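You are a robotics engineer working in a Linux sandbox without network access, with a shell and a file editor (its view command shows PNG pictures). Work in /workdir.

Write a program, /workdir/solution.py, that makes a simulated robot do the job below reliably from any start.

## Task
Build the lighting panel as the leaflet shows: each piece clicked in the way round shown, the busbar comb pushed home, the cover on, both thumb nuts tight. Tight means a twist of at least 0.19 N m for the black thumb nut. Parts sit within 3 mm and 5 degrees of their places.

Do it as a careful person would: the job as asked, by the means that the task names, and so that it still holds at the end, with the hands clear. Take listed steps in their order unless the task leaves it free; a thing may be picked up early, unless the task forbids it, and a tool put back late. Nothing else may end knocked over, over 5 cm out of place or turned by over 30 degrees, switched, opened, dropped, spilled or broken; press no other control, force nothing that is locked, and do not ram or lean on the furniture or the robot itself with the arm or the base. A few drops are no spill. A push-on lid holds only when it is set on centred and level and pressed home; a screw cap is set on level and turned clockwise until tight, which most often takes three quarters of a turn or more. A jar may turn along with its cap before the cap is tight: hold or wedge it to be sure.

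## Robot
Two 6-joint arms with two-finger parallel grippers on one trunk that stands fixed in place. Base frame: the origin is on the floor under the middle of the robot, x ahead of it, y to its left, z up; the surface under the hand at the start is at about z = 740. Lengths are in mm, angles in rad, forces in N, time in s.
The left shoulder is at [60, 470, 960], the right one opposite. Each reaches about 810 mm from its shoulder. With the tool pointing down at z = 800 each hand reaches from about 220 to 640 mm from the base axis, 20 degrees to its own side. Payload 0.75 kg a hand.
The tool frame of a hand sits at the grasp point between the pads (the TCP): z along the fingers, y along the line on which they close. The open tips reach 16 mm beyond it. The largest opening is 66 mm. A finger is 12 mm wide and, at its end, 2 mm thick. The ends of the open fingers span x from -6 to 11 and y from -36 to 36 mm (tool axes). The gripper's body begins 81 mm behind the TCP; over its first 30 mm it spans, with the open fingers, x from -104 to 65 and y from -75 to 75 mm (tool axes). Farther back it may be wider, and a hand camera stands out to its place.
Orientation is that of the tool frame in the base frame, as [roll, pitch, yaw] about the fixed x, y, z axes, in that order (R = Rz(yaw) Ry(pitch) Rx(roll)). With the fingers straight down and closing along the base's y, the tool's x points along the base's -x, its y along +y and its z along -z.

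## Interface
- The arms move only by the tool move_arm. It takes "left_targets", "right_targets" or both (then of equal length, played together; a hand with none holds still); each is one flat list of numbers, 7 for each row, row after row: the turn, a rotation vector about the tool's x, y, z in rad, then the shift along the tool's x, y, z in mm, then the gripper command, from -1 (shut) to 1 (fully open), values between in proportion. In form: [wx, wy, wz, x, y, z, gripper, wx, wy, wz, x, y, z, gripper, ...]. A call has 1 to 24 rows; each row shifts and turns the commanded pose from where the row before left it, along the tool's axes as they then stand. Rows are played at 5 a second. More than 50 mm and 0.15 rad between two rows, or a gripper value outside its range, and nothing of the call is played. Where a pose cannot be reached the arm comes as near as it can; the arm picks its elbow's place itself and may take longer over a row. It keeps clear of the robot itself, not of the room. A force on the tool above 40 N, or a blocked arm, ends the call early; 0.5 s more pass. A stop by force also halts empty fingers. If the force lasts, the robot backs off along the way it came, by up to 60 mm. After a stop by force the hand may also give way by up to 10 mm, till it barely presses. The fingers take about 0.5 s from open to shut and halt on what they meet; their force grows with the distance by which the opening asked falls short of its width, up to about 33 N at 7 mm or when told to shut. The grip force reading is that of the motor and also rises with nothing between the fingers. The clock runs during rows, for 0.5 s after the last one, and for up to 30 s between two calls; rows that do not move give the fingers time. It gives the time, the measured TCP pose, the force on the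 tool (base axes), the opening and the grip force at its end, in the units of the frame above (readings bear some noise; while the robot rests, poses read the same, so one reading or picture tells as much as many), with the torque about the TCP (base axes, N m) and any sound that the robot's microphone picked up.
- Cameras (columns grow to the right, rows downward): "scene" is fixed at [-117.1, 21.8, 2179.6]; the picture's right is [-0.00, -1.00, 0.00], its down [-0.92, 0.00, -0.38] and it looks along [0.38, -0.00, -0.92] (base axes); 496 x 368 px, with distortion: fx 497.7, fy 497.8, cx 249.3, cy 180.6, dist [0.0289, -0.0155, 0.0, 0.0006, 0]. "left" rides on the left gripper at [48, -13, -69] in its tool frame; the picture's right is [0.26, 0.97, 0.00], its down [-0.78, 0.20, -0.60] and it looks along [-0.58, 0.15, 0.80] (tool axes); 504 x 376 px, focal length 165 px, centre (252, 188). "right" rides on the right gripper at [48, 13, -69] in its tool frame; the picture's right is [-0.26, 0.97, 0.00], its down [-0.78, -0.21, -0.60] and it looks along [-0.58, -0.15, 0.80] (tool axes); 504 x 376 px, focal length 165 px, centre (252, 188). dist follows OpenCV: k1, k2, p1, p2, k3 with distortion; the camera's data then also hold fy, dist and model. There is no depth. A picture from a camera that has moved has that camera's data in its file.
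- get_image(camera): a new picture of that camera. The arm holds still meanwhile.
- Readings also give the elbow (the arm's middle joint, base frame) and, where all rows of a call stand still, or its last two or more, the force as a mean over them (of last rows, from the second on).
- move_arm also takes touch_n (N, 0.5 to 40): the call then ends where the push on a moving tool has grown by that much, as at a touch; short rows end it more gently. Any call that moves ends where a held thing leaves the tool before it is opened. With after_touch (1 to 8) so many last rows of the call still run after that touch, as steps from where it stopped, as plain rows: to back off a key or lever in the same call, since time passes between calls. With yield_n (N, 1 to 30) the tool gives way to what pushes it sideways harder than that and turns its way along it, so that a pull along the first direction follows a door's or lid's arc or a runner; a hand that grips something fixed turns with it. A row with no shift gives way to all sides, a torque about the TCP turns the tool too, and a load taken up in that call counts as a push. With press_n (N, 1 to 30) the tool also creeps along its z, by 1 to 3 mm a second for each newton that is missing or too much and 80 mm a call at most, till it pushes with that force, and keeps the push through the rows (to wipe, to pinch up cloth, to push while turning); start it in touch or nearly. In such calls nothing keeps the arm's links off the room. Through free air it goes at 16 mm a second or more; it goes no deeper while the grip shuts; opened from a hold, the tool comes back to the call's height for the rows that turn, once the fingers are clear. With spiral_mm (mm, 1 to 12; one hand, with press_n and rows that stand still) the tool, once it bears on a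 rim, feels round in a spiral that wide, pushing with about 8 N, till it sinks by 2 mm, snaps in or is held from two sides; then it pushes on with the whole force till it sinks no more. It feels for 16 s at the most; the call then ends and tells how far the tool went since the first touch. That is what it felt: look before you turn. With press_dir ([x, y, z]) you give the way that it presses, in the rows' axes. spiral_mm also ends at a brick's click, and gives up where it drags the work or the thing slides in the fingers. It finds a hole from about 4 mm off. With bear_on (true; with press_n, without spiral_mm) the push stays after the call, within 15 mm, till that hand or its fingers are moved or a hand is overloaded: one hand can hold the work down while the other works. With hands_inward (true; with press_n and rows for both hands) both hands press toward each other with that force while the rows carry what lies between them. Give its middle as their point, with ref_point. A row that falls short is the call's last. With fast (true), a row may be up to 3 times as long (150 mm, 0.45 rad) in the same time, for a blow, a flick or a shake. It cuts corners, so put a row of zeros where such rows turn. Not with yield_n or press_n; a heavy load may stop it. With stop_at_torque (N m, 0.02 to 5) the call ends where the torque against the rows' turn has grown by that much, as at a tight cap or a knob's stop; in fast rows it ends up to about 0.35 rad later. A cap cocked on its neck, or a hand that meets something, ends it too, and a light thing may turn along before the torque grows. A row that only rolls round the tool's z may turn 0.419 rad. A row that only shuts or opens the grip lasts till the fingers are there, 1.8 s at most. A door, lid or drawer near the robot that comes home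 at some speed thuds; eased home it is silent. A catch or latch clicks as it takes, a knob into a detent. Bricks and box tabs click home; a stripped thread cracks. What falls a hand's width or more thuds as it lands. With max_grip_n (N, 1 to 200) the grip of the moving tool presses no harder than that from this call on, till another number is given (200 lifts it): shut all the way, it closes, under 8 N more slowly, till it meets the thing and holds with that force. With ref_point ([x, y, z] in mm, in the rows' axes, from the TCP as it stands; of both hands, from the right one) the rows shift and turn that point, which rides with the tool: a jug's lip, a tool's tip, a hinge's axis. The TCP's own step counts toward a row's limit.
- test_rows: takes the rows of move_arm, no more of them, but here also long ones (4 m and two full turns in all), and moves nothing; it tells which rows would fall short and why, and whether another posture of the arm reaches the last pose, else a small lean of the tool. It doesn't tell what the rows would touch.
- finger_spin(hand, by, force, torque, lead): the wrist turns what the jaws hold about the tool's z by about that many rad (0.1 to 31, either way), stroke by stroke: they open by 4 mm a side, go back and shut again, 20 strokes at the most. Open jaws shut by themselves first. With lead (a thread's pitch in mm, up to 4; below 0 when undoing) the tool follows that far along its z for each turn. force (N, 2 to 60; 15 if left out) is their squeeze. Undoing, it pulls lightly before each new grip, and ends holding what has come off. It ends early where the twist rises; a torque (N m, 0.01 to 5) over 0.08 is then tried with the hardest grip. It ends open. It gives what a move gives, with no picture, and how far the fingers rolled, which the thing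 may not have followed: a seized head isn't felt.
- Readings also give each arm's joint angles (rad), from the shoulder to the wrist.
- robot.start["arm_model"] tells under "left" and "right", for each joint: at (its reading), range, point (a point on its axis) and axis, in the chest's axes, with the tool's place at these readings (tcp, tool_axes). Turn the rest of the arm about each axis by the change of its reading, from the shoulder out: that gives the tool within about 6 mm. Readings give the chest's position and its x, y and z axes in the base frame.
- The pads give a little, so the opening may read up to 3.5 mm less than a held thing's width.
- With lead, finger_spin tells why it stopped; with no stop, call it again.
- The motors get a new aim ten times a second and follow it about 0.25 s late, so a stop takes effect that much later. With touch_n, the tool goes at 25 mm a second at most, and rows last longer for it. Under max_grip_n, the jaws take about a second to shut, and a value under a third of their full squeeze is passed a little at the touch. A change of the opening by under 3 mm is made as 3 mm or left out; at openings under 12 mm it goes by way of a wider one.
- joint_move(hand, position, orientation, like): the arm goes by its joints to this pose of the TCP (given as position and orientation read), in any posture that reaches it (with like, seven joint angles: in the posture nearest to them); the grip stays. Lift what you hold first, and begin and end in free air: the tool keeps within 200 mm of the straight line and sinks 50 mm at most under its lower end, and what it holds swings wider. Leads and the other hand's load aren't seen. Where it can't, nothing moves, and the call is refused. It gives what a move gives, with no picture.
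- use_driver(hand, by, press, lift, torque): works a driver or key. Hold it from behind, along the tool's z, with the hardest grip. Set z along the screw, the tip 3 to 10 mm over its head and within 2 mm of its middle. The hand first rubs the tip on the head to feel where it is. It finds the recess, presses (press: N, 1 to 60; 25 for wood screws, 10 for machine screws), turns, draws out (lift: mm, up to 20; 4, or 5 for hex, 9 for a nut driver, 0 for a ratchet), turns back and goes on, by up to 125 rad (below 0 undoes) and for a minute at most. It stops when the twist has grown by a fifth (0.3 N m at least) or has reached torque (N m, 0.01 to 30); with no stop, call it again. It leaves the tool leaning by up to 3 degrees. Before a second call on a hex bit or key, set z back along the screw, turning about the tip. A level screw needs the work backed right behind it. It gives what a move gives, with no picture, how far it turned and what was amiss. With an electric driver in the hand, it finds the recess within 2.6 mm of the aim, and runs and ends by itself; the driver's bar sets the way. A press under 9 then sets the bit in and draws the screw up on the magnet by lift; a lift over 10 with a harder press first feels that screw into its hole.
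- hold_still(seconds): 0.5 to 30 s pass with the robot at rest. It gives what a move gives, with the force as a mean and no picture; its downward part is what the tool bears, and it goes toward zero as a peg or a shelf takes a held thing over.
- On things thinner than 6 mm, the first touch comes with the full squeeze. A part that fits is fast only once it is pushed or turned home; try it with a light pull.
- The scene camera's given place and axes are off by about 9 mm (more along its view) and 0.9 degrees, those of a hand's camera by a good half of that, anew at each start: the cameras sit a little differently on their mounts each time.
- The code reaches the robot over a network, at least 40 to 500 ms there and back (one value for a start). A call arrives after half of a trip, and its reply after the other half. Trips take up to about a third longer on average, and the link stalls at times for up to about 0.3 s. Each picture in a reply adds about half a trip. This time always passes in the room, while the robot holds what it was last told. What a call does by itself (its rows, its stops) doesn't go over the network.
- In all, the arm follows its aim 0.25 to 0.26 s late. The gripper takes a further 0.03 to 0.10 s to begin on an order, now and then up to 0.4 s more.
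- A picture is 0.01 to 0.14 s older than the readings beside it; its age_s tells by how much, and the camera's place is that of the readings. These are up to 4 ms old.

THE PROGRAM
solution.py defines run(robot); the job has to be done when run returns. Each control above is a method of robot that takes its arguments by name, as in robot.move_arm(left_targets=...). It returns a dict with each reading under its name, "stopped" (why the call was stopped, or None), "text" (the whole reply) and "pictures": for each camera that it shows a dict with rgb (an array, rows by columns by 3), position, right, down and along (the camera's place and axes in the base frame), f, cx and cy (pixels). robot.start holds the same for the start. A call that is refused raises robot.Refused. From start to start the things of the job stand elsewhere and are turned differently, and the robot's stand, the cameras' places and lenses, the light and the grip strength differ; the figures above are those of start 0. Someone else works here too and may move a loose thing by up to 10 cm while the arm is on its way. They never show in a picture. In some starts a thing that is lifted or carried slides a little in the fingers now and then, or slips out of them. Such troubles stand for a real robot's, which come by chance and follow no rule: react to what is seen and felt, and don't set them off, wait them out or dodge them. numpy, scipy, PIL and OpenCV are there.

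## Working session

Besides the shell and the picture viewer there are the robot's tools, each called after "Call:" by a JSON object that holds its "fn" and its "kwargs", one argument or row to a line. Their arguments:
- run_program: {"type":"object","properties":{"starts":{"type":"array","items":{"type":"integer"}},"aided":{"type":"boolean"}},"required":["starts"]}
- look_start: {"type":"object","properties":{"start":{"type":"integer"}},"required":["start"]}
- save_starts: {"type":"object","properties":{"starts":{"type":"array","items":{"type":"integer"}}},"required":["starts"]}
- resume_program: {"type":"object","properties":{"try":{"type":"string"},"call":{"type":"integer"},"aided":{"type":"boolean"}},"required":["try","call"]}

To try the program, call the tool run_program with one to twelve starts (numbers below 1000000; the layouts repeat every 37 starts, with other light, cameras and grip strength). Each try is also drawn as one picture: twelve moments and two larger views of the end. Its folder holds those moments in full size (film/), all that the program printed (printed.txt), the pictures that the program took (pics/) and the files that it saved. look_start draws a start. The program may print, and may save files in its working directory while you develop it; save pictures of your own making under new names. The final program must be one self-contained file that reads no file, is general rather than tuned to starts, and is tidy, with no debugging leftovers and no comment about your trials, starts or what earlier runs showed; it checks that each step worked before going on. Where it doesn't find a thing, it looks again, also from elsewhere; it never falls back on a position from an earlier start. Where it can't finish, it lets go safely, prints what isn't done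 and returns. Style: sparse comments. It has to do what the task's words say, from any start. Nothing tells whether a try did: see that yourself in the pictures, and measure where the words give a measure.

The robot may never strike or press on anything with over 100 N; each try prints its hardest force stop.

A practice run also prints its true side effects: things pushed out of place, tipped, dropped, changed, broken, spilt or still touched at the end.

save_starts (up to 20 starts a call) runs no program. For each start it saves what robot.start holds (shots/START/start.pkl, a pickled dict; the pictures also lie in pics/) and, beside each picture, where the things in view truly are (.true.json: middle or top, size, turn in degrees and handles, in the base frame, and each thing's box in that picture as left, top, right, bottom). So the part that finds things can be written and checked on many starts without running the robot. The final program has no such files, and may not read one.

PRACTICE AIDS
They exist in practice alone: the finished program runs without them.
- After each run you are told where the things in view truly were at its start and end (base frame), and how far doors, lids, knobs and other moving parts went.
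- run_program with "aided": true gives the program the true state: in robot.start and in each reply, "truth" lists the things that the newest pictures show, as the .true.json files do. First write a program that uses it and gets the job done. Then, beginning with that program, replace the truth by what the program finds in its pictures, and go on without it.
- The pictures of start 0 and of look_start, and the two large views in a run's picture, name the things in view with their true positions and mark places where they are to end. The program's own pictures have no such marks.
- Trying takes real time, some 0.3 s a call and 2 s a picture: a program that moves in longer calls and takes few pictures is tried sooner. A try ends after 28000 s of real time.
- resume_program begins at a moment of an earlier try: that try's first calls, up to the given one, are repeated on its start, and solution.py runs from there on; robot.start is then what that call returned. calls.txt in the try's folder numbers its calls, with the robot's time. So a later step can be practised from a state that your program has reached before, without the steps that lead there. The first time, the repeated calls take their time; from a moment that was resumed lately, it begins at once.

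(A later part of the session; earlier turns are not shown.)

```bash
cd /workdir && cat src/92_fit.py
```

```text
# ---------------------------------------------------------------- fitting

FIRM = (8, 15, 20, 24, 28, 32)
SPOTS = np.mgrid[-3:3.1:0.5, -3:3.1:0.5].reshape(2, -1).T


class Seating:
    """Brings a held part into its seat. Offsets and misses are in the base's axes."""

    def __init__(self, hands, arm, seat, lean=np.zeros(3)):
        self.hands, self.bench, self.arm, self.seat, self.lean = hands, hands.bench, arm, seat, lean
        self.local, self.axes = inv(self.bench.survey.base) @ seat, self.bench.survey.base[:3, :3]

    @property
    def foot(self):
        return self.arm.hold[:3, 3]

    @property
    def miss(self):
        t = gap(self.seat, self.arm.pose @ self.arm.hold)
        return np.r_[t[:3] @ self.axes, t[3:] @ self.axes / DEG]

    def tool(self, offset):
        return shifted(self.seat, self.axes @ offset) @ inv(self.arm.hold)

    def sight(self, view=None):
        """Measures the part and the seat in one picture."""
        bench = self.bench
        view = view or self.hands.inspect(self.arm)
        fit = Fit(view, bench.panel, bench.survey.base, bench.survey.doubt(view), bench.scenery()[1:])
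        SHOW[-1][1].append((bench.panel, fit.pose))
        self.seat = fit.pose @ self.local
        say('   panel', fit.share, six(fit.twist), 'miss', self.miss)

    def arrive(self, way):
        """Follows the offsets of a way in, looking at each."""
        self.bench.park(self.bench.other(self.arm))
        self.sight(self.hands.carry(self.arm, shifted(self.seat, self.axes @ way[0])))
        for offset in way[1:]:
            self.hover(offset)
            self.sight()
        self.bench.heard = ''

    def hover(self, offset, within=(1.2, 1.2, 2.0)):
        M = self.tool(offset)
        if np.abs(self.miss[3:]).max() > 0.6 or norm(self.miss[:3] - offset) > 14:
            self.arm.line(M)
        self.arm.settle(M, self.foot, np.abs(self.axes @ within), 4)
        say('   hover', np.array(offset), self.miss)

    def bear(self, force, offset, aside=0.8):
        push = self.axes @ (self.lean * aside - Z * force)
        self.arm.bear(self.tool(offset), self.foot, [push / 2, push])
        say('   bear', force, np.array(offset), self.miss, self.arm.force)

    def sink(self, spot):
        """Lowers the part until it rests on something."""
        for _ in range(6):
            goal = self.miss[2] - 5
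            self.bear(1.5, (*spot, goal))
            if self.miss[2] > goal + 2:
                break

    def pecks(self, rim, window, tries=7):
        """Sets the part down at one spot after another; yields whether it has passed the height of the rim."""
        belief, trim = np.exp(-0.5 * (SPOTS ** 2).sum(1) / 1.1 ** 2), np.zeros(2)

        def passes(spots):
            return np.exp(-0.5 * (((spots[..., None, :] - SPOTS) / window) ** 4).sum(-1))

        for k in range(tries):
            spot = SPOTS[(passes(SPOTS) @ belief).argmax()]
            self.hover((*spot, rim + 3), (0.9, 0.8, 2.0))
            self.arm.nudge(self.seat[:3, 3] + self.axes @ (*spot, rim - 2), self.foot)
            say('   nudged', self.miss)
            self.sink(spot + trim)
            yield self.miss[2] < rim - 2.6
            belief *= 1 - 0.9 * passes(self.miss[:2])
            trim = np.clip(trim + 0.5 * (spot - self.miss[:2]), -1.5, 1.5)
            self.arm.relax()
            if k % 2:
                self.hover((*spot, rim + 4))
                self.sight()

    def click(self):
        """Presses ever harder, and a little towards the neighbour, until the part snaps in."""
        for force in (2, *FIRM):
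            if not self.bench.clicked and (force > 2 or self.miss[0] * self.lean[0] < -0.7):
                try:
                    self.bear(force, np.clip(self.miss[:3], (-1, -0.5, -20), (0, 0.5, 20)), 3 + 0.05 * force)
                except Trouble:
                    if not self.bench.clicked:
                        raise
        return self.bench.clicked

    def give_up(self, offset):
        self.arm.misfit = True
        self.arm.line(self.tool((*self.miss[:2], offset[2])))
        raise Trouble('the %s did not go in' % self.arm.load.kind.name)


def way_in(kind):
    if kind in (NEUTRAL, EARTH):
        return [(0, 0, 20), (0, 0, 9)]
    if kind is STOP:
        return [(4, 0, 75), (2.5, 0, 55), (1.5, 0, 10)]
    return [(7 if kind is BLANK else 12, 0, 20), (2.5, 0, 10)]


BUILT = functools.reduce(lambda shape, step: shape.plus(step[0].shape, step[1]), STEPS[2:-2], BASE)
SWEEP = 27 * DEG


class Fitter:
    """Does the job, step by step."""

    def __init__(self, robot):
        self.bench = Bench(robot)
        self.hands = Hands(self.bench)
        self.grasps = functools.cache(lambda kind: Grasps(kind, self.bench.arms.values()))

    @property
    def step(self):
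        return len(self.bench.fitted)

    def plan(self, kind, at, failures):
        """The plan for a part of this kind; a nut that the panel would screen off is fetched before it is built up."""
        bench, base = self.bench, self.bench.survey.base
        for arm in bench.arms.values():
            if arm.load and (arm.load.kind is not kind or arm.misfit):
                self.put_down(arm)
        bench.recall(kind)
        things = [t for t in bench.loose if t.kind is kind]
        if not things:
            raise Trouble('the %s was not found' % kind.name)
        held = [t for t in things if any(arm.load is t for arm in bench.arms.values())] or list(filter(self.in_place, things))
        behind = [t for t in bench.loose if t.kind is NUT and norm((apply(inv(base), t.middle) - (0, 200, 0)) / (260, 150, 100)) < 1]
        for nut in behind if kind is not NUT and not held and len(failures) < 3 else ():
            plan = Plan(bench, nut, self.grasps(NUT), base @ frame(p=STEPS[-1][1]), failures)
            plan.things.append((BUILT, base))
            if plan.moves and plan.taking(nut.pose)[0].min() > plan.first.min() + 1:
                return plan
        seat = base @ frame(p=at + COMB_WAY * (kind is COMB))
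        return min((Plan(bench, thing, self.grasps(kind), seat, failures) for thing in held or things), key=lambda p: p.cost)

    def in_place(self, thing):
        """Whether a part lies in the place of this step, or only wants pushing or turning home."""
        kind, at = STEPS[self.step]
        local = inv(self.bench.survey.base) @ thing.pose
        miss = min((gap(frame(p=at) @ turn, local) for turn in kind.turns), key=lambda t: norm(t[3:]))
        middle, half = {NUT: (Z * 2, (4, 4, 9)), COMB: (COMB_WAY / 2, (3.5, 13, 3.5))}.get(kind, (Z, (3.5, 3.5, 5.5)))
        return thing.kind is kind and (np.abs(miss[:3] - middle) < half).all() and norm(miss[3:]) < 12 * DEG

    def mount(self, thing):
        bench = self.bench
        bench.loose.remove(thing)
        if thing.kind is COVER:
            bench.lid = frame(p=STEPS[self.step][1])
        else:
            bench.panel = bench.panel.plus(thing.shape, STEPS[self.step][1])
        bench.fitted.append(thing.kind)
        bench.heard = ''

    def clip(self, arm, thing, grasp, seat):
        way, on_rail = way_in(thing.kind), thing.kind not in (NEUTRAL, EARTH)
        seating = Seating(self.hands, arm, seat, -X * on_rail)
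        seating.arrive(way)
        for k, sunk in enumerate(seating.pecks(4.8, (3.0, 1.0) if on_rail else (0.9, 0.9))):
            if (sunk or k > 2) and seating.click() or (sunk and not on_rail):
                break
        else:
            seating.give_up(way[0])
        self.hands.release(arm, 9)
        self.secure(thing)

    def secure(self, thing):
        """Presses a part that has not snapped in yet from above."""
        top = thing.shape.bounds[1, 2]
        for _ in range(2):
            if not self.bench.clicked:
                self.hands.press(np.add(STEPS[self.step][1], (0, 10, 68) if top > 60 else (0, 0, top)), -Z, attitudes((0, 12, 24)), 0, FIRM)
        if not self.bench.clicked:
            raise Trouble('the %s did not click in' % thing.kind.name)
        self.mount(thing)

    def comb(self, arm, thing, grasp, seat):
        seating = Seating(self.hands, arm, seat)
        seating.arrive([(0, 0, 45), (0, 0, 10)])
        if not any(seating.pecks(5.0, (0.9, 3.0))):
            seating.give_up((0, 0, 45))
        self.hands.release(arm, 6)
        self.push_home(thing)

    def push_home(self, comb):
        leans = [rot(X * a * DEG) @ rot(Z * s * np.pi / 2) @ DOWN for a in (25, 35, 45, 55) for s in BOTH]
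        home, miss = np.array(STEPS[self.step][1]), COMB_WAY
        for forces in ((8, 14, 20), (14, 20, 26), (20, 26, 32)):
            miss = self.placed(comb, self.hands.press(home + (0, miss[1] - 17, 6), Y, leans, 46, forces, 3 - miss[1]))
            if norm(miss[:3]) < 2.5 and norm(miss[3:]) < 4:
                return self.mount(comb)
            if norm(miss[[0, 2]]) > 3 or norm(miss[3:]) > 8:
                break
        raise Trouble('the comb did not go home')

    def placed(self, thing, arm=None):
        """How far the part of this step is seen to be from its place, in mm and degrees."""
        bench, place = self.bench, frame(p=STEPS[self.step][1])
        views = [bench.picture(arm)] if arm else bench.look(thing.middle, 130 + thing.shape.radius)
        if not views:
            raise Trouble('the %s cannot be looked at' % thing.kind.name)
        view, others = views[0], bench.scenery(thing)[1:]
        base = Fit(view, bench.panel, bench.survey.base, bench.survey.doubt(view), [*others, (thing.shape, bench.survey.base @ place)]).pose
        others.append((bench.panel, base))
        last = inv(bench.survey.base) @ thing.pose
        fits = [Fit(view, thing.shape, base @ pose, spread(2.5, 1.5), others)
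                for pose in (place, last, shifted(place, (last - place)[:3, 3] / 2))]
        fit = max(fits, key=lambda f: f.share + 0.03 * (f is fits[0]))
        miss = gap(place, inv(base) @ fit.pose) / np.repeat([1, DEG], 3)
        SHOW.append((view, [(thing.shape, fit.pose), (bench.panel, base)]))
        say('   placed', *[f.share for f in fits], np.array(weigh([view], thing.shape, fit.pose, others)), miss)
        if fit.share < 0.3:
            bench.forget(thing, True)
            raise Trouble('the %s is not in its place' % thing.kind.name)
        thing.pose = bench.survey.base @ inv(base) @ fit.pose
        return miss

    def cover(self, arm, thing, grasp, seat):
        seating = Seating(self.hands, arm, seat)
        seating.arrive([(0, 0, 50), (0, 0, 36)])
        if not any(seating.miss[2] < 2.5 for _ in seating.pecks(22.0, (0.8, 0.8), 10)):
            seating.give_up((0, 0, 50))
        self.hands.release(arm, 9)
        self.check_cover(thing, arm)

    def check_cover(self, cover, arm=None):
        miss = self.placed(cover, arm)
        if norm(miss[:3]) > 3 or norm(miss[3:]) > 2:
            raise Trouble('the cover is not seated')
        self.mount(cover)

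    def nut(self, arm, thing, grasp, seat):
        if arm.load:
            seating = Seating(self.hands, arm, seat)
            seating.arrive([(0, 0, 36), (0, 0, 26)])
            self.thread(arm, seating)
        else:
            self.hands.grasp(arm, thing, grasp, frame(seat[:3, :3], thing.pose[:3, 3]))
        self.tighten(arm, seat[2, 3])
        miss = self.placed(thing, arm)
        if norm(miss[:2]) > 3 or miss[2] > 3.5:
            raise Trouble('the nut has not run down its stud')
        self.mount(thing)

    def thread(self, arm, seating):
        """Sets the nut down and wriggles it until it drops over the stud."""
        for _ in seating.pecks(14.5, (0.8, 0.8), 24):
            for by in (0.4, -0.8, 0.4):
                if seating.miss[2] > 12:
                    arm.roll(by)
                    say('   wriggle', seating.miss)
            if seating.miss[2] < 12 and norm(seating.miss[:2]) < 3.5:
                seating.sink(seating.miss[:2])
                if seating.miss[2] < 0.5:
                    arm.line(seating.tool((*seating.miss[:2], 36)))
                    arm.hold = arm.taken = arm.hold @ frame(rot(X * np.pi), Z * 23.4)
                    raise Changed('the nut is upside down')
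                if seating.miss[2] < 8.5:
                    return
        seating.give_up((0, 0, 36))

    def tighten(self, arm, level):
        """Turns the nut in strokes short enough to pass the modules, until two of them have met a firm twist."""
        head = apply(arm.hold, Z * 11)
        start = shifted(arm.pose @ frame(rot(Z * -SWEEP), head * [1, 1, 0]), Z * (level + 1 - arm.load.pose[2, 3]))
        first, twists, firm = (arm.solve(start) - arm.offset)[5], [0.06] * 5, 0
        arm.load = None
        arm.relax()
        for stroke in range(80):
            arm.jaws(34, rest=1)
            arm.roll(first - arm.read[5], 0.35)
            if stroke % 8 == 0:
                arm.bear(start, TIP, [np.zeros(3)])
            arm.settle(start, TIP, 2.5, 2)
            arm.jaws(0, rest=0)
            if not 20 < arm.width < 28:
                break
            while (left := first + 2 * SWEEP - arm.read[5]) > 0.06 and arm.width > 20:
                beyond = np.array(twists) - np.median(twists)
                twists.append(arm.roll(min(left, 0.07 if beyond[-1] > 0.1 else 0.32)))
                if twists[-1] - np.median(twists) > (0.26 if (beyond > 0.1).sum() < 25 else 0.22):
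                    firm += 1
                    break
            say('   stroke', stroke, np.array(twists[-3:]) * 100, arm.width, gap(start, arm.pose)[:3])
            if firm > 1:
                break
        self.hands.release(arm, 34 - arm.width)
        if firm < 2:
            raise Trouble('the nut did not get tight')

    def recover(self):
        """Brings the arms into a known state after a trouble."""
        for arm in self.bench.arms.values():
            if arm.emptied:
                arm.span = -1, 70
                arm.jaws(0, rest=1)
                if arm.width > 3:
                    self.hands.shed(arm)
                else:
                    self.bench.forget(arm.load, True)
                    arm.load = None
            if arm.adrift and arm.away:
                arm.push(Z * 30)
                arm.anchor()

    def advance(self):
        """Does the next step."""
        step, failures, drags, finishes = self.step, [], 0, 0
        kind, at = STEPS[step]
        fit, finish = {COMB: (self.comb, self.push_home), COVER: (self.cover, self.check_cover),
                       NUT: (self.nut, None)}.get(kind, (self.clip, self.secure))
        acts = {'take': self.hands.take, 'set': self.hands.lay, 'pass': self.hands.receive, 'fit': fit}
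        for _ in range(40):
            move = None
            try:
                self.recover()
                plan = self.plan(kind, at, failures)
                in_place = plan.holder is None and finishes < 3 and self.in_place(plan.thing)
                finishes += in_place
                if in_place and finish:
                    move = ()
                    say('  finish', 'call', self.bench.robot.n)
                    return finish(plan.thing)
                topples = plan.thing.pose[2, 2] > 0.9 and plan.thing.kind in (NUT, BLANK, STOP, *FAMILY[BLUE_BREAKER])
                awkward = not plan.moves or plan.first.min() > 3.5 and not topples
                if plan.holder is None and awkward and not in_place and drags < 5 and (drag := plan.dragging()):
                    drags += 1
                    say('  drag', plan.first.min(), 'call', self.bench.robot.n)
                    self.hands.drag(plan.thing, *drag)
                    continue
                if not plan.moves:
                    if plan.holder is not None:
                        self.put_down(plan.arms[plan.holder])
                    else:
                        self.bench.forget(plan.thing, True)
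                    raise Trouble('found no way to bring the %s' % kind.name)
                what, arm, k, pose = plan.moves[-1 if in_place else 0]
                grasp, move = (plan.grasps.pose[k], plan.grasps.width[k], plan.grasps.opening[k]), (what, arm, plan.grasps.pose[k])
                say(' ', ' '.join(w + a.hand[0].upper() for w, a, _, _ in plan.moves), k, 'cost', plan.cost, 'call', self.bench.robot.n,
                    'tilt', np.arccos(min(1, -(pose @ grasp[0])[2, 2])) / DEG, 'room', float(arm.room(pose @ grasp[0])))
                acts[what](arm, plan.thing, grasp, pose)
            except Trouble as trouble:
                say('  trouble at call', self.bench.robot.n)
                print('Setback: %s.' % trouble)
                failures += [move] * (not isinstance(trouble, Changed))
                if len(failures) > 6 or failures.count(None) > 2:
                    break
            if self.step > step:
                return
        raise Trouble('the %s could not be fitted' % kind.name)

    def put_down(self, arm):
        """Leaves what the arm holds on the bench."""
        for rank in (0, 0, 12, 30):
            plan = Plan(self.bench, arm.load, self.grasps(arm.load.kind), self.bench.survey.base)
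            plan.stage()
            costs = plan.staged[:, plan.holder, -1] + plan.staged.min((1, 2))
            if np.isfinite(costs).sum() > rank:
                with contextlib.suppress(Trouble):
                    self.hands.lay(arm, arm.load, None, plan.spots[np.argsort(costs)[rank]])
                self.recover()
            if not arm.load:
                return
        self.hands.shed(arm)

    def leave(self):
        """Lets go of everything and takes the hands away."""
        for arm in sorted(self.bench.arms.values(), key=lambda a: not a.load):
            for _ in range(3):
                try:
                    self.recover()
                    if arm.load:
                        self.put_down(arm)
                    self.bench.park(arm)
                    break
                except (Trouble, self.bench.robot.Refused) as trouble:
                    print('The %s hand was not cleared: %s.' % (arm.hand, trouble))


def run(robot):
    fitter = Fitter(robot)
    try:
        fitter.bench.take_stock()
        while fitter.step < len(STEPS):
            fitter.advance()
        print('The panel is built.')
    except (Trouble, robot.Refused) as trouble:
        print('Gave up: %s. Not fitted: %s.' % (trouble, ', '.join(kind.name for kind, _ in STEPS[fitter.step:])))
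    finally:
        fitter.leave()
```

```bash
cd /workdir && cat src/60_sight.py && sed -n 1,140p src/65_find.py && cat tools/driver.py
```

```text
# ---------------------------------------------------------------- calibration

DOWN = np.diag([-1.0, 1, -1])


def upright(x, y, yaw):
    return frame(rot(Z * yaw), (x, y, TABLE))


def plan_view(view, z=TABLE, cell=3.0):
    """The picture laid flat on the bench: colours, whether each cell is in view, and the cells' places."""
    places = np.moveaxis(np.mgrid[150:950:cell, -850:850:cell], 0, -1)
    px, depth = view.project(np.dstack([places, np.full(places.shape[:2], z)]))
    return view.sample(px), view.free(px) & (depth > 0), places


def white_balance(view):
    """Gains that give the bench its usual colour."""
    rgb, seen, places = plan_view(view, cell=8.0)
    rgb = rgb[seen & (places[..., 0] > 250) & (places[..., 0] < 750) & (np.abs(places[..., 1]) < 600)]
    if len(rgb) < 50:
        return None
    rgb = rgb[rgb.sum(1) > 0.75 * np.percentile(rgb.sum(1), 75)]
    warmth = np.log((rgb[:, 0] + 1) / (rgb[:, 2] + 1))
    return WOOD / np.median(rgb[warmth > np.percentile(warmth, 70) - 0.15], axis=0)


class Survey:
    """Least squares for the offsets of the joints and shoulders and the base's pose, from sightings of the base."""

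    SIGMA = np.r_[np.tile(np.r_[np.array([0.8, 0.4, 0.5, 2.5, 2.5, 3]) * DEG, 4, 4, 2], 2), 200, 200, 0.5]

    def __init__(self, arms, mounts):
        self.arms, self.mounts, self.sightings = arms, mounts, []
        self.start = np.r_[np.zeros(18), 430, 0, -np.pi / 2]
        self.x, self.cov = self.start.copy(), np.diag(self.SIGMA ** 2)

    @property
    def base(self):
        return upright(*self.x[18:])

    def camera(self, hand, angles, x=None):
        x = (self.x if x is None else x)[9 * HANDS.index(hand):]
        return forward(self.arms[hand].shoulder + x[6:9], angles + x[:6]) @ self.mounts[hand]

    def miss(self, hand, angles, seen, x):
        return gap(upright(*x[18:]), self.camera(hand, angles, x) @ seen, BASE.centre)

    def slope(self, *sighting):
        r = self.miss(*sighting, self.x)
        return r, np.array([(self.miss(*sighting, self.x + d) - r) * 1e5 for d in np.eye(len(self.x)) * 1e-5]).T

    def play(self, view):
        """What the model leaves out, as a covariance of the base's apparent pose."""
        A = carry(view.pose[:3, 3], apply(self.base, BASE.centre))
        return A @ spread(1.0, 0.25) @ A.T

    def doubt(self, view):
        _, J = self.slope(view.hand, view.angles, inv(view.pose) @ self.base)
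        return J @ self.cov @ J.T + self.play(view)

    def add(self, view, fit):
        noise = np.linalg.inv(fit.info / 4 + np.linalg.inv(spread(100, 30))) + self.play(view)
        self.sightings.append(((view.hand, view.angles, inv(view.pose) @ fit.pose), np.linalg.inv(noise)))
        for again in range(4):
            H = np.diag(self.SIGMA ** -2)
            g = H @ (self.x - self.start)
            for sighting, W in self.sightings:
                r, J = self.slope(*sighting)
                W = W / (1 + (r @ W @ r / 40 if again > 1 else 0))
                H, g = H + J.T @ W @ J, g + J.T @ W @ r
            self.cov = np.linalg.inv(H)
            self.x = self.x - self.cov @ g
        for k, hand in enumerate(HANDS):
            arm = self.arms[hand]
            arm.offset, arm.root = self.x[9 * k:9 * k + 6], arm.shoulder + self.x[9 * k + 6:9 * k + 9]


def find_base(view):
    """The dark tray on the bench."""
    rgb, seen, places = plan_view(view, TABLE + 10)
    dark = (rgb[..., 0] < 140) & (rgb[..., 0] < 1.15 * rgb[..., 2] + 5) & seen & (places[..., 0] > 260)
    score = 2.2 * cv2.blur(dark.astype(np.float32), (95, 65)) - cv2.blur(dark.astype(np.float32), (125, 95))
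    middle = places.reshape(-1, 2)[(score * (places[..., 0] < 700)).argmax()]
    guesses = sweep(view, BASE, [upright(*middle, a * DEG) for a in range(-130, -49, 4)], 40)
    fits = [Fit(view, BASE, pose, spread((6, 6, 15), (2, 2, 2.5))) for _, pose in guesses]
    return max((f for f in fits if f.share > 0.35 and f.support > 120), key=lambda f: f.support, default=None)


def attitudes(tilts=(0, 15, 30, 45), yaws=12):
    """Tool orientations that point more or less down."""
    leans = [rot(tilt * DEG * np.array([np.cos(a), np.sin(a), 0])) for tilt in tilts for a in np.arange(8 if tilt else 1) * np.pi / 4]
    return np.array([lean @ rot(Z * 2 * np.pi * k / yaws) @ DOWN for lean in leans for k in range(yaws)])


def viewpoints(mount, target, distance, Rs, rise=0.5):
    """Tool poses from which the camera shows the target clear of the fingers."""
    M = np.tile(np.eye(4), (len(Rs), 1, 1))
    M[:, :3, :3] = Rs
    M[:, :3, 3] = target - Rs @ apply(mount, distance * unit([0, -rise, 1]))
    return M


# ---------------------------------------------------------------- finding things

COARSE = 2.6
ON_BENCH = spread((4, 4, 1.2), (0.4, 0.4, 3))
LEAFLET = Shape([(-222, 222, -8, 6, 0, 316, WHITE)])
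FAMILY = {kind: (kind,) for kind, _ in STEPS} | {
    kind: family for family in ((MAIN, TRIP, TIMER), (GREEN_BREAKER, YELLOW_BREAKER, BLUE_BREAKER)) for kind in family}
CLUES = [(WHITE, 45, 0.3, [COVER]), (WHITE, 9, 0.3, [TIMER, YELLOW_BREAKER, BLANK]), (BLUE, 6, 0.15, [NEUTRAL, BLUE_BREAKER]),
         (GREEN, 6, 0.15, [EARTH, GREEN_BREAKER]), (YELLOW, 6, 0.15, [YELLOW_BREAKER]), (BLACK, 7, 0.3, [STOP, NUT]),
         (COPPER, 9, 0.02, [COMB])]


class Thing:
    """A loose part; votes hold the evidence for each of its variants, grain that of its best picture."""

    def __init__(self, kind, pose):
        self.kind, self.pose = kind, pose
        self.votes, self.grain, self.looks = np.zeros(len(variants(kind, pose))).reshape(len(FAMILY[kind]), -1), np.inf, 0

    @property
    def shape(self):
        return self.kind.shape

    @property
    def middle(self):
        return apply(self.pose, self.shape.centre)

    @property
    def margin(self):
        return np.inf if self.votes.size < 2 else np.diff(np.sort(self.votes.ravel()))[-1]

    @property
    def doubt(self):
        lies_flat = norm(self.pose - settled(self.kind, self.pose)) < 1e-3 and apply(self.pose, self.shape.corners)[:, 2].min() < TABLE + 1
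        return ON_BENCH if lies_flat else spread(3, 3)

    def vote(self, view, others, close=False):
        """Adds the evidence of a view's colours, and of its edges if it is a close one."""
        if self.margin < (np.inf if close else 1500):
            votes = [weigh([view], kind.shape, pose, others, 5000).gain
                     + (25 * Fit(view, kind.shape, pose, spread(0.5, 0.5), others).support if close else 0)
                     for kind, pose in variants(self.kind, self.pose)]
            self.votes += np.reshape(votes, self.votes.shape)

    def become(self, kind):
        """Takes a kind of its family, the way round that has the most votes."""
        self.kind, votes = kind, self.votes[FAMILY[kind].index(kind)]
        if votes[-1] > votes[0] + 25:
            self.pose, self.votes = self.pose @ HALF_TURN, self.votes[:, ::-1].copy()


def likeness(seen, colour):
    """How well hues agree with colours, from 0 to 1."""
    want = hues(np.asarray(colour, np.float32))
    vivid = np.maximum(np.hypot(want[..., 1] - 0.15, 2 * want[..., 2]) - 0.25, 0)
    bright, warm, green = np.moveaxis(seen - want, -1, 0)
    warm = warm / (np.where(warm < 0, 0.11, 0.065) + 0.3 * vivid + 0.18 * np.clip(4.8 - want[..., 0], 0, 1))
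    return np.exp(-0.5 * ((bright / np.where(bright < 0, 0.5, 0.35)) ** 2 + warm ** 2 + (green / (0.04 + 0.15 * vivid)) ** 2))


def explained(seen, colour, owner):
    """How well hues agree with what the rays meet; the bench has planks of several shades."""
    bright, warm, green = np.moveaxis(seen, -1, 0)
    warm = warm - np.clip(warm, 0.28 + 0.3 * np.clip(5.05 - bright, 0, 0.3), 0.55)
    bench = np.exp(-0.5 * ((np.minimum(bright - 4.9, 0) / 0.45) ** 2 + (np.maximum(bright - 5.3, 0) / 0.12) ** 2
                           + (warm / 0.05) ** 2 + ((green - 0.02) / 0.04) ** 2))
    return np.where(owner < 0, 0.85 * bench, likeness(seen, colour))


def patch(view, shape, pose, count):
    """Points over what a view shows of a shape: pixels, depths, colours and the area that each stands for."""
    box, depth = view.project(apply(pose, shape.corners))
    lo, hi = np.clip([box.min(0), box.max(0)], -150, view.size + 149)
    pitch = max(1.0, np.sqrt(np.prod(hi - lo) / count))
    px = np.mgrid[lo[0] + pitch / 2:hi[0]:pitch, lo[1] + pitch / 2:hi[1]:pitch].reshape(2, -1).T
    depth, colour, owner = cast([(shape, pose)], view.pose[:3, 3], view.rays(px[:len(px) * (depth.max() > 0)]))
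    k = np.flatnonzero(owner == 0)
    return px[k], depth[k], colour[k], pitch * pitch


Weight = collections.namedtuple('Weight', 'gain agreement lead shown')


def weigh(views, shape, pose, others, count=800):
    """The pixels that a shape explains better than the other things do. Per pixel in view, how well and how much better
    it explains them. The share of it that is in view."""
    own = rival = seen = whole = 1e-6
    for view in views:
        px, depth, colour, area = patch(view, shape, pose, count)
        behind, *backdrop = cast(others, view.pose[:3, 3], view.rays(px))
        hue, shown = view.sample(px, view.hue), area * (view.free(px, 0) & (behind > depth - 3))
        own, rival = own + likeness(hue, colour) @ shown, rival + explained(hue, *backdrop) @ shown
        seen, whole = seen + shown.sum(), whole + area * len(px) + 1
    return Weight(own - rival, own / seen, (own - rival) / seen, seen / whole)


class Backdrop:
    """The depth of the known things in a view, and how well they and the bare bench explain each pixel."""

    def __init__(self, view, things):
        grid = np.moveaxis(np.mgrid[0.5:view.size[1]:2, 0.5:view.size[0]:2][::-1], 0, -1)
        depth, colour, owner = (cv2.resize(np.float32(v).reshape(*grid.shape[:2], -1), view.hidden.shape[::-1], interpolation=0)
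                                for v in cast(things, view.pose[:3, 3], view.rays(grid.reshape(-1, 2))))
        self.view, self.depth = view, depth
        self.like = np.float32(explained(view.hue, colour, owner))
        self.covered = cv2.dilate(np.uint8(owner >= 0), np.ones((5, 5), np.uint8)) > 0

    def gains(self, px, depth, colour):
        """How much better these colours explain the pixels."""
        seen = self.view.free(px, 0) & (self.view.sample(px, self.depth) > depth - 8)
        return (likeness(self.view.sample(px, self.view.hue), colour) - self.view.sample(px, self.like)) * seen

    def slide(self, shape, pose, shifts):
        """The gains of a shape at a pose after each of these shifts."""
        view = self.view
        px, depth, colour, area = patch(view, shape, pose, 220)
        pts = view.pose[:3, 3] + view.rays(px) * depth[:, None]
        return self.gains(*view.project(pts + shifts[:, None]), colour).sum(1) * area


def find_leaflet(sightings):
    """The leaflet's pose in the base's frame, by its print; sightings are (view, the base's pose in it)."""
    x, z = np.mgrid[-204:205:12, 8:301:12].reshape(2, -1)
    ink = 0.35 * (np.abs((x + 70) % 134 - 67) < 46) * (np.abs((z - 8) % 88 - 44) < 27) * (z < 270)
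    ink = ink * np.where((x < -70) & (z > 180), 3, 1) + 0.45 * (x < 24) * (z > 280)
    pts, best = np.c_[x, 0 * x, z], np.array([0.0, 250, 0])
    for reach, step in (((144, 80, 12), (16, 16, 4)), ((18, 24, 4), (6, 6, 2))):
        tries = best + np.array(list(itertools.product(*[range(-r, r + 1, s) for r, s in zip(reach, step)])))
        poses = np.array([frame(rot(Z * a * DEG) @ rot(X * -0.5), (x, y, 0)) for x, y, a in tries])
        score = 0
        for view, base in sightings:
            px, depth = view.project(spanned(base @ poses, pts))
            seen = view.free(px) & (depth > 0)
            count = seen.sum(1) + 1e-6
            a, b = (seen * (v - (seen * v).sum(1)[:, None] / count[:, None]) for v in (-view.sample(px, view.hue[..., 0]), ink))
            score = score + np.sqrt(count) * (a * b).sum(1) / np.sqrt((a * a).sum(1) * (b * b).sum(1) + 1)
        best = tries[score.argmax()]
    return poses[score.argmax()]


import os; os.environ['OMP_NUM_THREADS']=os.environ['OPENBLAS_NUM_THREADS']='1'
import sys; sys.path.insert(0,'/workdir')
from core import *
from devlog import *
import resource; cv2.setNumThreads(1)
FROM=(None,0); UNTIL=16; BUDGET=2300
def run(robot):
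    robot=Logged(robot,BUDGET); Tee(); F=fitter(robot,*FROM); nv=0; t0=time.time()
    try:
        if F.bench.used is None: F.bench.take_stock(); save(F.bench); print(' ',compare(F.bench,truth(robot.start)))
        while F.step<UNTIL:
            print(' == step',F.step,STEPS[F.step][0].name,'call',robot.n,'view',nv,'cpu %.0f'%time.process_time())
            F.advance(); save(F.bench,'_%d'%F.step); nv=dump_views(nv)
        F.bench.park()
    except Exception: print('FAILED',traceback.format_exc()[-300:].replace('\n ','\n.'))
    dump_views(nv); print('step',F.step,'call',robot.n,'cpu %.0f'%time.process_time(),'wall %.0f'%(time.time()-t0),'MB',resource.getrusage(0).ru_maxrss//1000)
```

```bash
cd /workdir && cat src/30_parts.py && cat tools/drift.py && cat tools/tr.py
```

```text
# ---------------------------------------------------------------- the kit
# Frame of each part as it is fitted: x along the rail, y away from the robot, z up from its foot.

WHITE, SLATE, STEEL, BLACK, GREY = (232, 219, 192), (104, 100, 93), (220, 209, 190), (62, 59, 53), (122, 118, 109)
RED, YELLOW, GREEN, BLUE = (197, 60, 48), (239, 182, 45), (68, 146, 72), (66, 100, 172)
BRASS, CREAM, COPPER = (185, 140, 50), (222, 196, 146), (185, 100, 48)
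BOTH = (-1, 1)
HALF_TURN = frame(rot(Z * np.pi))


def walls(x0, x1, y0, y1, t, z0, z1, colour):
    return [(x0, x1, y0, y0 + t, z0, z1, colour), (x0, x1, y1 - t, y1, z0, z1, colour),
            (x0, x0 + t, y0 + t, y1 - t, z0, z1, colour), (x1 - t, x1, y0 + t, y1 - t, z0, z1, colour)]


def base_shape():
    shelf = (125, 120, 113)
    boxes = [(-141, 141, -96, 96, 0, 3, SLATE), *walls(-143, 143, -98, 98, 3, 0, 22, SLATE),
             *walls(-107.4, -8.6, 57.3, 82.7, 4.3, 3, 7.7, BLUE), *walls(8.6, 107.4, 57.3, 82.7, 4.3, 3, 7.7, GREEN),
             (-108.2, 108.2, 42.5, 56, 3, 3.2, WHITE), (-60.2, 60.2, -81.2, -42.9, 3, 14, shelf),
             (-108.2, 120.3, -12.5, 12.5, 3, 4, STEEL), (-116.7, -108.2, -25.6, 25.6, 3, 39, SLATE)]
    for s in BOTH:
        boxes += [(s * 54.3, s * 60.2, -69.3, -43, 14, 19, shelf), (-108.2, 120.3, s * 12.5, s * 17.5, 9.5, 10.5, STEEL),
                  (-108.2, 120.3, s * 12.5, s * 13.5, 3, 9.5, STEEL)]
    rounds = [c for s in BOTH for c in ((s * 128.6, 0, 7.2, 3, 51, SLATE), (s * 128.6, 0, 2.4, 51, 68.5, STEEL))]
    return Shape(boxes, rounds + [(s * 123.8, t * 78.9, 2.5, 4, 4.4, (170, 170, 170)) for s in BOTH for t in BOTH])


def saddle(w, y, z, colour):
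    """A body with a slot for the rail."""
    return [(-w, w, -y, y, 5.4, z, colour)] + [(-w, w, s * 17.9, s * y, 0, 5.4, colour) for s in BOTH]


def module(w, lever=None, colour=None, boxes=(), rounds=(), y=41):
    boxes = saddle(w, y, 44, WHITE) + [(-w, w, -22.5, 22.5, 44, 68, WHITE), *boxes]
    if lever:
        boxes += [(*lever, -17.6, -7.6, 68, 76.6, colour), (0.5 - w, w - 0.5, 13.6, 21, 68, 68.2, colour),
                  (lever[0] - 0.5, lever[1] + 0.5, -16, 0.5, 68, 68.2, BLACK)]
    if y > 40:
        rounds = [(x, s * 32, 3.8, 44, 44.2, (85, 80, 72)) for x in ((-9, 9) if w > 10 else (0,)) for s in BOTH] + list(rounds)
    return Shape(boxes, rounds)


def cover_shape():
    boxes = walls(-143, 143, -98, 98, 3, 0, 29, WHITE) + [(-49, 49, -63.6, -48.4, 32, 51.6, GREY)]
    for s in BOTH:
        boxes += [(-143, 143, s * 23.3, s * 98, 29, 32, WHITE), (s * 108.6, s * 143, -23.3, 23.3, 29, 32, WHITE)]
    return Shape(boxes, [(s * 128.6, 0, 3.6, 32, 32.1, (50, 40, 30)) for s in BOTH])


BASE = base_shape()
FLAT, ON_SIDE, ON_END = [np.eye(3)], [rot(Y * s * np.pi / 2) for s in BOTH], [rot(X * s * np.pi / 2) for s in BOTH]


class Kind:
    """A sort of part. Each of its faces is (middle, closing axis, half sizes of the face pair's box, penalty)."""

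    def __init__(self, name, shape, faces, rests, turns=1, rise=20, lean=50, clarity=0.48):
        self.name, self.shape, self.faces, self.rests, self.clarity = name, shape, faces, rests, clarity
        self.rise, self.lean = rise, lean * DEG
        self.skin = skin(shape, max(12, shape.radius / 7))
        self.flesh = np.vstack([self.skin, *(shape.lo + (shape.hi - shape.lo) * (0.25 + 0.5 * corner) for corner in CORNERS)])
        self.turns = [frame(rot(Z * 2 * np.pi * k / turns)) for k in range(turns)]

    def resting(self, R, xy, level=TABLE):
        low = ((self.shape.lo[:, None] + CORNERS * (self.shape.hi - self.shape.lo)[:, None]) @ R[2]).min()
        return frame(R, np.r_[xy[:2] - (R @ self.shape.centre)[:2], level - low])


def rail_kind(name, w, y=41, turns=1, **looks):
    faces = [((0, 0, 56), 1, (w, 22.5, 12), 0.0), ((0, 0, 30), 0, (w, y, 28), 0.5)]
    faces += [((0, s * (y + 22.5) / 2, 22), 2, (w, (y - 22.5) / 2, 22), 1.5) for s in BOTH]
    return Kind(name, module(w, y=y, **looks), faces, FLAT + ON_SIDE, turns, clarity=0.38 if w < 10 and y > 40 else 0.48)


def breaker(name, colour):
    return rail_kind(name, 8.9, lever=(-6.4, 6.4), colour=colour)


def bar(name, colour):
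    shape = Shape([(-45, 45, -8, 8, 0, 18, colour), (-42, 42, -4, 4, 18, 26, BRASS)],
                  [(x, 0, 3, 26, 26.2, (85, 80, 72)) for x in range(-35, 36, 10)])
    faces = [((x, 0, 11.5), 1, (20, 8, 6.8), abs(x) / 40) for x in (-22, 0, 22)]
    faces += [((x, 0, 13), 2, (15, 8, 13), 0.2) for x in (-24, 24)]
    return Kind(name, shape, faces, FLAT + ON_END, 2, clarity=0.4)


MAIN = rail_kind('red main switch', 17.9, lever=(-15.6, 15.6), colour=RED)
TRIP = rail_kind('black earth leakage trip', 17.9, lever=(-15.5, 1.6), colour=BLACK, rounds=[(10, -11.4, 3.5, 68, 71, YELLOW)])
TIMER = rail_kind('grey time switch', 17.9, boxes=[(-17.4, 17.4, 13.6, 21, 68, 68.2, (165, 160, 150))],
                  rounds=[(0, -9, 11.5, 68, 72.5, (150, 142, 128)), (0, -9, 9.3, 72.5, 72.8, WHITE)])
BLANK = rail_kind('white blanking piece', 8.9, y=32, turns=2)
GREEN_BREAKER, YELLOW_BREAKER = breaker('green breaker', GREEN), breaker('yellow breaker', YELLOW)
BLUE_BREAKER = breaker('blue breaker', BLUE)
NEUTRAL, EARTH = bar('blue neutral bar', BLUE), bar('green earth bar', GREEN)
STOP = Kind('black end stop', Shape(saddle(4.8, 25.7, 35.7, BLACK)),
            [((0, 0, 25.7), 1, (5, 25.7, 10), 0.0), ((0, 0, 22), 0, (4.8, 26, 14), 0.5), ((0, 0, 20.5), 2, (5, 12, 15.1), 1.0)]
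            + [((0, s * 21.5, 17.85), 2, (5, 8, 17.85), 1.5) for s in BOTH],
            FLAT + ON_SIDE, 2)
COMB = Kind('busbar comb', Shape([(-53.5, 53.5, -13, 0.6, 0, 16.5, CREAM)]
                                 + [(x - 2.4, x + 2.4, 0.6, 12.2, 8, 10.8, COPPER) for x in range(-45, 46, 18)]),
            [((x, -6.2, 12.5), 1, (9, 6.8, 4), abs(x) / 30) for x in (-36, 0, 36)]
            + [((x, -6.2, z), axis, (9, 6.8, h), 3.0) for x in (-36, 36) for z, axis, h in ((4, 1, 4), (8.25, 2, 8.25))], FLAT, clarity=0.38)
COVER = Kind('white panel cover', cover_shape(), [((0, -56, 42), 1, (20, 8, 10), 0.0)], FLAT, rise=50)
NUT = Kind('black thumb nut', Shape([], [(0, 0, 12.3, 6.4, 17, BLACK), (0, 0, 7.3, 0, 6.4, BLACK),
                                         *[(0, 0, 3, z, z + 0.1, (9, 9, 8)) for z in (-0.1, 17)]]),
           [((0, 0, 10), 1, (12, 12.8, 7), 0.0), ((0, 0, 11.5), 0, (12.8, 12, 5.5), 2.0)], FLAT, 24, lean=11, clarity=0.45)

RAIL = [(MAIN, -90), (TRIP, -54), (GREEN_BREAKER, -27), (GREEN_BREAKER, -9), (YELLOW_BREAKER, 9), (BLUE_BREAKER, 27),
        (BLUE_BREAKER, 45), (TIMER, 72), (BLANK, 99), (STOP, 113)]
STEPS = [(NEUTRAL, (-58, 70, 3)), (EARTH, (58, 70, 3)), *[(kind, (x, 0, 5.1)) for kind, x in RAIL],
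         (COMB, (0, -41.6, 14)), (COVER, (0, 0, 22)), (NUT, (-128.6, 0, 54)), (NUT, (128.6, 0, 54))]
COMB_WAY = Y * -19.4


from replay import *
def drift(run,show=False):
    c=load(run); out=[]
    for h in HANDS:
        arm=Arm(type('R',(),{'start':c[0][2]}),h,None); aim=arm.aim; rec=[]
        for i,(nm,k,r) in enumerate(c[1:],1):
            arm.note(r)
            if nm=='joint_move' and k['hand']==h:
                aim=frame(Rotation.from_euler('xyz',k['orientation']).as_matrix(),k['position']); rec.append((i,'J'))
            if h+'_targets' in k:
                rows=np.reshape(k[h+'_targets'],(-1,7))
                for w in rows: aim=aim@frame(rot(w[:3]),w[3:6])
                if r['stopped'] or 'out of reach' in r['text']: aim=arm.told; rec.append((i,'S'))
                elif np.abs(arm.read-arm.home).max()<0.06 and np.abs(rows[:,3:6]).sum()>30: rec.append((i,np.round((aim-arm.told)[:3,3]).astype(int).tolist()))
        s=[x for j,x in enumerate(rec) if isinstance(x[1],str) or j%2==0]
        print(run,h,' '.join('%d:%s'%(i,v if isinstance(v,str) else ','.join(map(str,v))) for i,v in s))
for a in sys.argv[1:]: drift(a)
from replay import *
run,name,a,b=sys.argv[1],sys.argv[2],int(sys.argv[3]),int(sys.argv[4]); c=load(run); prev=None
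for i in range(a,min(b,len(c))):
    r=c[i][2]; t=[(x['centre'],x['yaw'],x['tilt']) for x in truth(r) if name in x['name']]
    hand=[h for h in HANDS if h+'_targets' in c[i][1]]
    if t!=prev or len(sys.argv)>5: print(i,c[i][0],t,*[(h[0],np.round(r[h+'_position']).tolist(),r[h+'_width']) for h in hand])
    prev=t
```

```bash
cd /workdir && cat src/10_geom.py | sed -n 18,93p; grep -n "def settled" -A16 src/65_find.py; ls runs | tail -9; grep -n "step 1 " -A45 runs/050_start3/log.txt | cut -c1-170
```

```text
# ---------------------------------------------------------------- poses

def rot(v):
    a = float(np.sqrt(v[0] * v[0] + v[1] * v[1] + v[2] * v[2]))
    if a < 1e-12:
        return np.eye(3)
    k = np.array([[0, -v[2], v[1]], [v[2], 0, -v[0]], [-v[1], v[0], 0]]) / a
    return np.eye(3) + np.sin(a) * k + (1 - np.cos(a)) * k @ k


def rotvec(R):
    return Rotation.from_matrix(R[:3, :3]).as_rotvec()


def frame(R=None, p=(0, 0, 0)):
    M = np.eye(4)
    if R is not None:
        M[:3, :3] = R
    M[:3, 3] = p
    return M


def inv(M):
    return frame(M[:3, :3].T, -M[:3, :3].T @ M[:3, 3])


def apply(M, pts):
    return np.asarray(pts, float) @ M[:3, :3].T + M[:3, 3]


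def spanned(M, pts):
    """Points that ride with each of a stack of poses."""
    return pts @ np.swapaxes(M[..., :3, :3], -1, -2) + M[..., None, :3, 3]


def shifted(M, d):
    return frame(M[:3, :3], M[:3, 3] + d)


def back(M, distance):
    return shifted(M, -distance * M[:3, 2])


def twisted(M, t, about):
    """M turned by t[3:] about a point and shifted by t[:3], both in the outer axes."""
    R = rot(t[3:])
    return frame(R @ M[:3, :3], about + R @ (M[:3, 3] - about) + t[:3])


def gap(A, B, point=(0, 0, 0)):
    """The twist, about a point that rides with A, which takes A to B."""
    return np.r_[apply(B, point) - apply(A, point), rotvec(B[:3, :3] @ A[:3, :3].T)]


def carry(src, dst):
    """Matrix that restates a twist about src as a twist about dst."""
    r = np.asarray(dst) - src
    A = np.eye(6)
    A[:3, 3:] = [[0, r[2], -r[1]], [-r[2], 0, r[0]], [r[1], -r[0], 0]]
    return A


def norm(v):
    return float(np.linalg.norm(v))


def unit(v):
    return np.asarray(v, float) / max(norm(v), 1e-9)


def spread(mm, deg):
    """Covariance of a twist from its deviations in mm and degrees."""
    return np.diag(np.r_[np.ones(3) * mm, np.ones(3) * deg * DEG] ** 2)


150:def settled(kind, pose):
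151-    """The nearest pose in which a part lies flat on the bench, unless it leans or lies on something else."""
152-    k, middle = np.abs(pose[2, :3]).argmax(), apply(pose, kind.shape.centre)
153-    up = pose[:3, k] * np.sign(pose[2, k])
154-    flat = kind.resting(rot(np.cross(up, Z) * np.arccos(min(up[2], 1)) / max(norm(up[:2]), 1e-9)) @ pose[:3, :3], middle)
155-    return flat if middle[2] - apply(flat, kind.shape.centre)[2] < 5 and up[2] > np.cos(5 * DEG) else pose
156-
157-
158-def variants(kind, pose):
159-    """The parts that share a body with this one, each both ways round."""
160-    return [(other, pose @ turn) for other in FAMILY[kind] for turn in (np.eye(4), HALF_TURN)[:1 + (len(kind.turns) == 1)]]
161-
162-
163-def plausible(kind, share, weight, slack=1.0):
164-    return share > kind.clarity * slack and weight.agreement > 0.4 * slack and weight.lead > 0.2 * (slack - 0.9)
165-
166-
049_start60
050_start0
050_start1
050_start13
050_start14
050_start2
050_start29
050_start3
050_start6
35: == step 1 green earth bar call 85 view 8 cpu 29
36-  drag inf call 85
37-   look 0.53 [2177.5    0.7    0.7    1. ] [ 3.2  0.3 -1.9 -0.   0.1 -0.3] inf
38-   drag [-80.   0.   0.] [0.7 0.  3.6 0.  0.1 0.2] [ 4.  -0.5 11.3]
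39-   dragged [-91.6   2.3 -10.3  -0.    2.8   0.2] [ 8.1  0.1 -2.5]
40-   forget green earth bar [614.3 427.5 748. ]
41-  drag inf call 95
42-   look 0.55 [2206.3    0.7    0.7    1. ] [ 1.1  1.1 -0.6  0.   0.  -0.5] inf
43-   drag [-80.   0.   0.] [-1.5 -0.9  0.8 -0.   0.2 -0.2] [-6.2 -0.6  8.3]
44-   dragged [-90.3  -1.8 -11.3   0.3   2.   -0.8] [ 6.5  0.6 -1.9]
45-   forget green earth bar [622.8 425.1 748. ]
46-  drag inf call 106
47-   look 0.51 [1935.9    0.6    0.6    1. ] [ 0.2  0.1 -2.1 -0.   0.1 -0.1] inf
48-   drag [-80.   0.   0.] [ 1.1  0.1  3.4 -0.2 -0.1  0.1] [-2.1 -0.1  9.4]
49-   dragged [-88.    3.1  -9.8   0.2   2.4  -0. ] [ 6.3 -0.4 -1.4]
50-   forget green earth bar [626.  428.4 748. ]
51-  drag inf call 117
52-   look 0.5 [1747.9    0.6    0.6    1. ] [ 3.9 -0.3 -1.9 -0.   0.1 -0.3] inf
53-   drag [-80.   0.   0.] [0.4 0.5 2.6 0.2 0.4 0.4] [-7.6  0.   9.1]
54-   dragged [-89.    3.1  -9.8   0.4   2.7   0.3] [ 6.9  0.8 -0.8]
55-   forget green earth bar [629.7 428.7 748. ]
56-  drag inf call 127
57-   look 0.51 [1719.     0.6    0.6    1. ] [ 3.6 -0.3 -2.   0.   0.1  0.1] inf
58-   drag [-80.   0.   0.] [ 0.8  0.5  3.1  0.1 -0.1  0.1] [-3.1  0.3  9. ]
59-   dragged [-88.4   2.2 -10.    0.5   2.1   0.2] [ 5.3 -0.3 -1.9]
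60-   forget green earth bar [634.5 427.9 748. ]
61-   forget green earth bar [723.  427.8 748. ]
62-  trouble at call 137
63-Setback: found no way to bring the green earth bar.
64-   forget green earth bar [727.1 427.5 748. ]
65-  trouble at call 143
66-Setback: found no way to bring the green earth bar.
67-   forget green earth bar [727.1 426.9 748. ]
68-  trouble at call 149
69-Setback: found no way to bring the green earth bar.
70-FAILED  recent call last):
71-. File "solution.py", line 13, in run
72-.   F.advance(); save(F.bench,'_%d'%F.step); nv=dump_views(nv)
73-.   ~~~~~~~~~^^
74-. File "/workdir/core.py", line 2482, in advance
75-.   raise Trouble('the %s could not be fitted' % kind.name)
76-core.Trouble: the green earth bar could not be fitted
77-
78:step 1 call 149 cpu 45 wall 231 MB 461
```

```bash
cd /workdir && cat src/45_hand.py | sed -n 1,45p; cat tools/plan7.py
```

```text
# ---------------------------------------------------------------- the hand and its camera
# Finger points are in tool axes, with y counted outward from the jaw.

BLADE = np.array([(8.6, 2.4, 15.4), (7, 0, 15.4), (-0.9, 0, 15.4), (-0.9, 2.4, 15.4), (-26, 7, -54), (21, 31, -52),
                  (-24, 31, -52), (17, 6, -57)])
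HEEL = np.array([(x, y, z) for x, z in ((19, -39), (25, -47), (25, -58), (22, -75), (-22, -75), (-22, -60)) for y in (7, 30)])
OUTLINE = np.array([[(15.9, 17.42, -20), (8.57, 2.37, 15.36)], [(-0.85, -0.07, 15.3), (-22.93, 6.08, -45)],
                    [(7.02, 0, 15.36), (-0.85, -0.07, 15.3)]])


def on_finger(pts, width, side):
    return (pts + Y * width / 2) * [1, side, 1]


def finger_points():
    z = np.array([15.4, 12, 8, 4, 0, -5, -10, -16, -23, -30, -38, -46, -55, -65, -75])
    x0, x1, y0, y1 = (np.interp(-z, [-15.4, 20, 45, 60, 81], v) for v in
                      ([-1.5, -14.5, -23, -26, -22], [8.6, 16, 23, 25, 22], [0, 3.5, 6, 7, 7], [2.6, 17.4, 28, 31, 30]))
    return np.concatenate([np.c_[x0 + a * (x1 - x0), y0 + b * (y1 - y0), z] for a in (0, 0.5, 1) for b in (0, 1)])


FINGER = finger_points()
PALM = Shape([(-25, 20, -75, 75, -100, -81, BLACK), (-104, -58, -23, 23, -136, -97, BLACK), (-60, -15, -23, 23, -145, -100, BLACK),
              (18, 66, -26, 26, -98, -72, BLACK), (-32, 32, -32, 32, -220, -115, BLACK)])
PALM_POINTS = skin(PALM, 16)
TIP = np.array([3.0, 0, 15.4])
BERTH = np.r_[np.tile(np.interp(-FINGER[:, 2], [-15.4, 10, 60], [0, 1.5, 4]), 2), np.full(len(PALM_POINTS), 7.0)]


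def hand_points(width):
    return np.vstack([on_finger(FINGER, width, -1), on_finger(FINGER, width, 1), PALM_POINTS])


def hide_fingers(view, mount, width):
    for side, hull in itertools.product(BOTH, (BLADE, HEEL)):
        q = apply(inv(mount), on_finger(hull, width, side))
        px = q[:, :2] / np.maximum(q[:, 2:], 2) * view.f + view.centre
        cv2.fillConvexPoly(view.hidden, cv2.convexHull(np.rint(px).astype(np.int32)), 1)
    view.hidden = cv2.dilate(view.hidden, np.ones((5, 5), np.uint8))


def find_mount(shots, nominal):
    """The camera's pose in the tool frame, from the fingers' outlines in (picture, opening) pairs."""
    views = [(View(picture, nominal), width) for picture, width in shots]
    for view, _ in views:
from plan2 import *
import plan2
def job(s):
    b=layout(s); out=[]; t0=time.time(); F=Fitter.__new__(Fitter); F.bench=b
    F.grasps=lambda k: GR.get(k) or GR.setdefault(k,Grasps(k,b.arms.values()))
    for i,(kind,at) in enumerate(STEPS):
        for _ in range(8):
            p=F.plan(kind,at,[]); th=p.thing
            if th.kind is not kind:
                out.append('%d:early%.1f'%(i,p.first.min())); th.pose=NUT.resting(np.eye(3),b.free_places(th)[0][0]); continue
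            topples=th.pose[2,2]>0.9 and th.kind in (NUT,BLANK,STOP,*FAMILY[BLUE_BREAKER])
            if (not p.moves or p.first.min()>3.5 and not topples) and (d:=p.dragging()):
                out.append('%d:drag%s%.1f'%(i,'T'*int(topples),p.first.min())); th.pose=shifted(th.pose,d[2]); continue
            break
        if not p.moves: out.append('%d:NONE(%d%d)'%(i,np.isfinite(p.first.min()),np.isfinite(p.seated.min())))
        elif p.first.min()>3.5 or p.cost>13.5: out.append('%d:hard%.1f/%.1f'%(i,p.first.min(),p.cost))
        b.loose.remove(th); b.fitted.append(kind)
        if kind is COVER: b.lid=frame(p=at)
        else: b.panel=b.panel.plus(kind.shape,at)
    print(s,b.survey.x[18:20].round().astype(int),' '.join(out),'%.0fs'%(time.time()-t0),flush=True)
if __name__=='__main__':
    with Pool(2) as p: p.map(job,list(map(int,sys.argv[1:])) or range(37),1)
```

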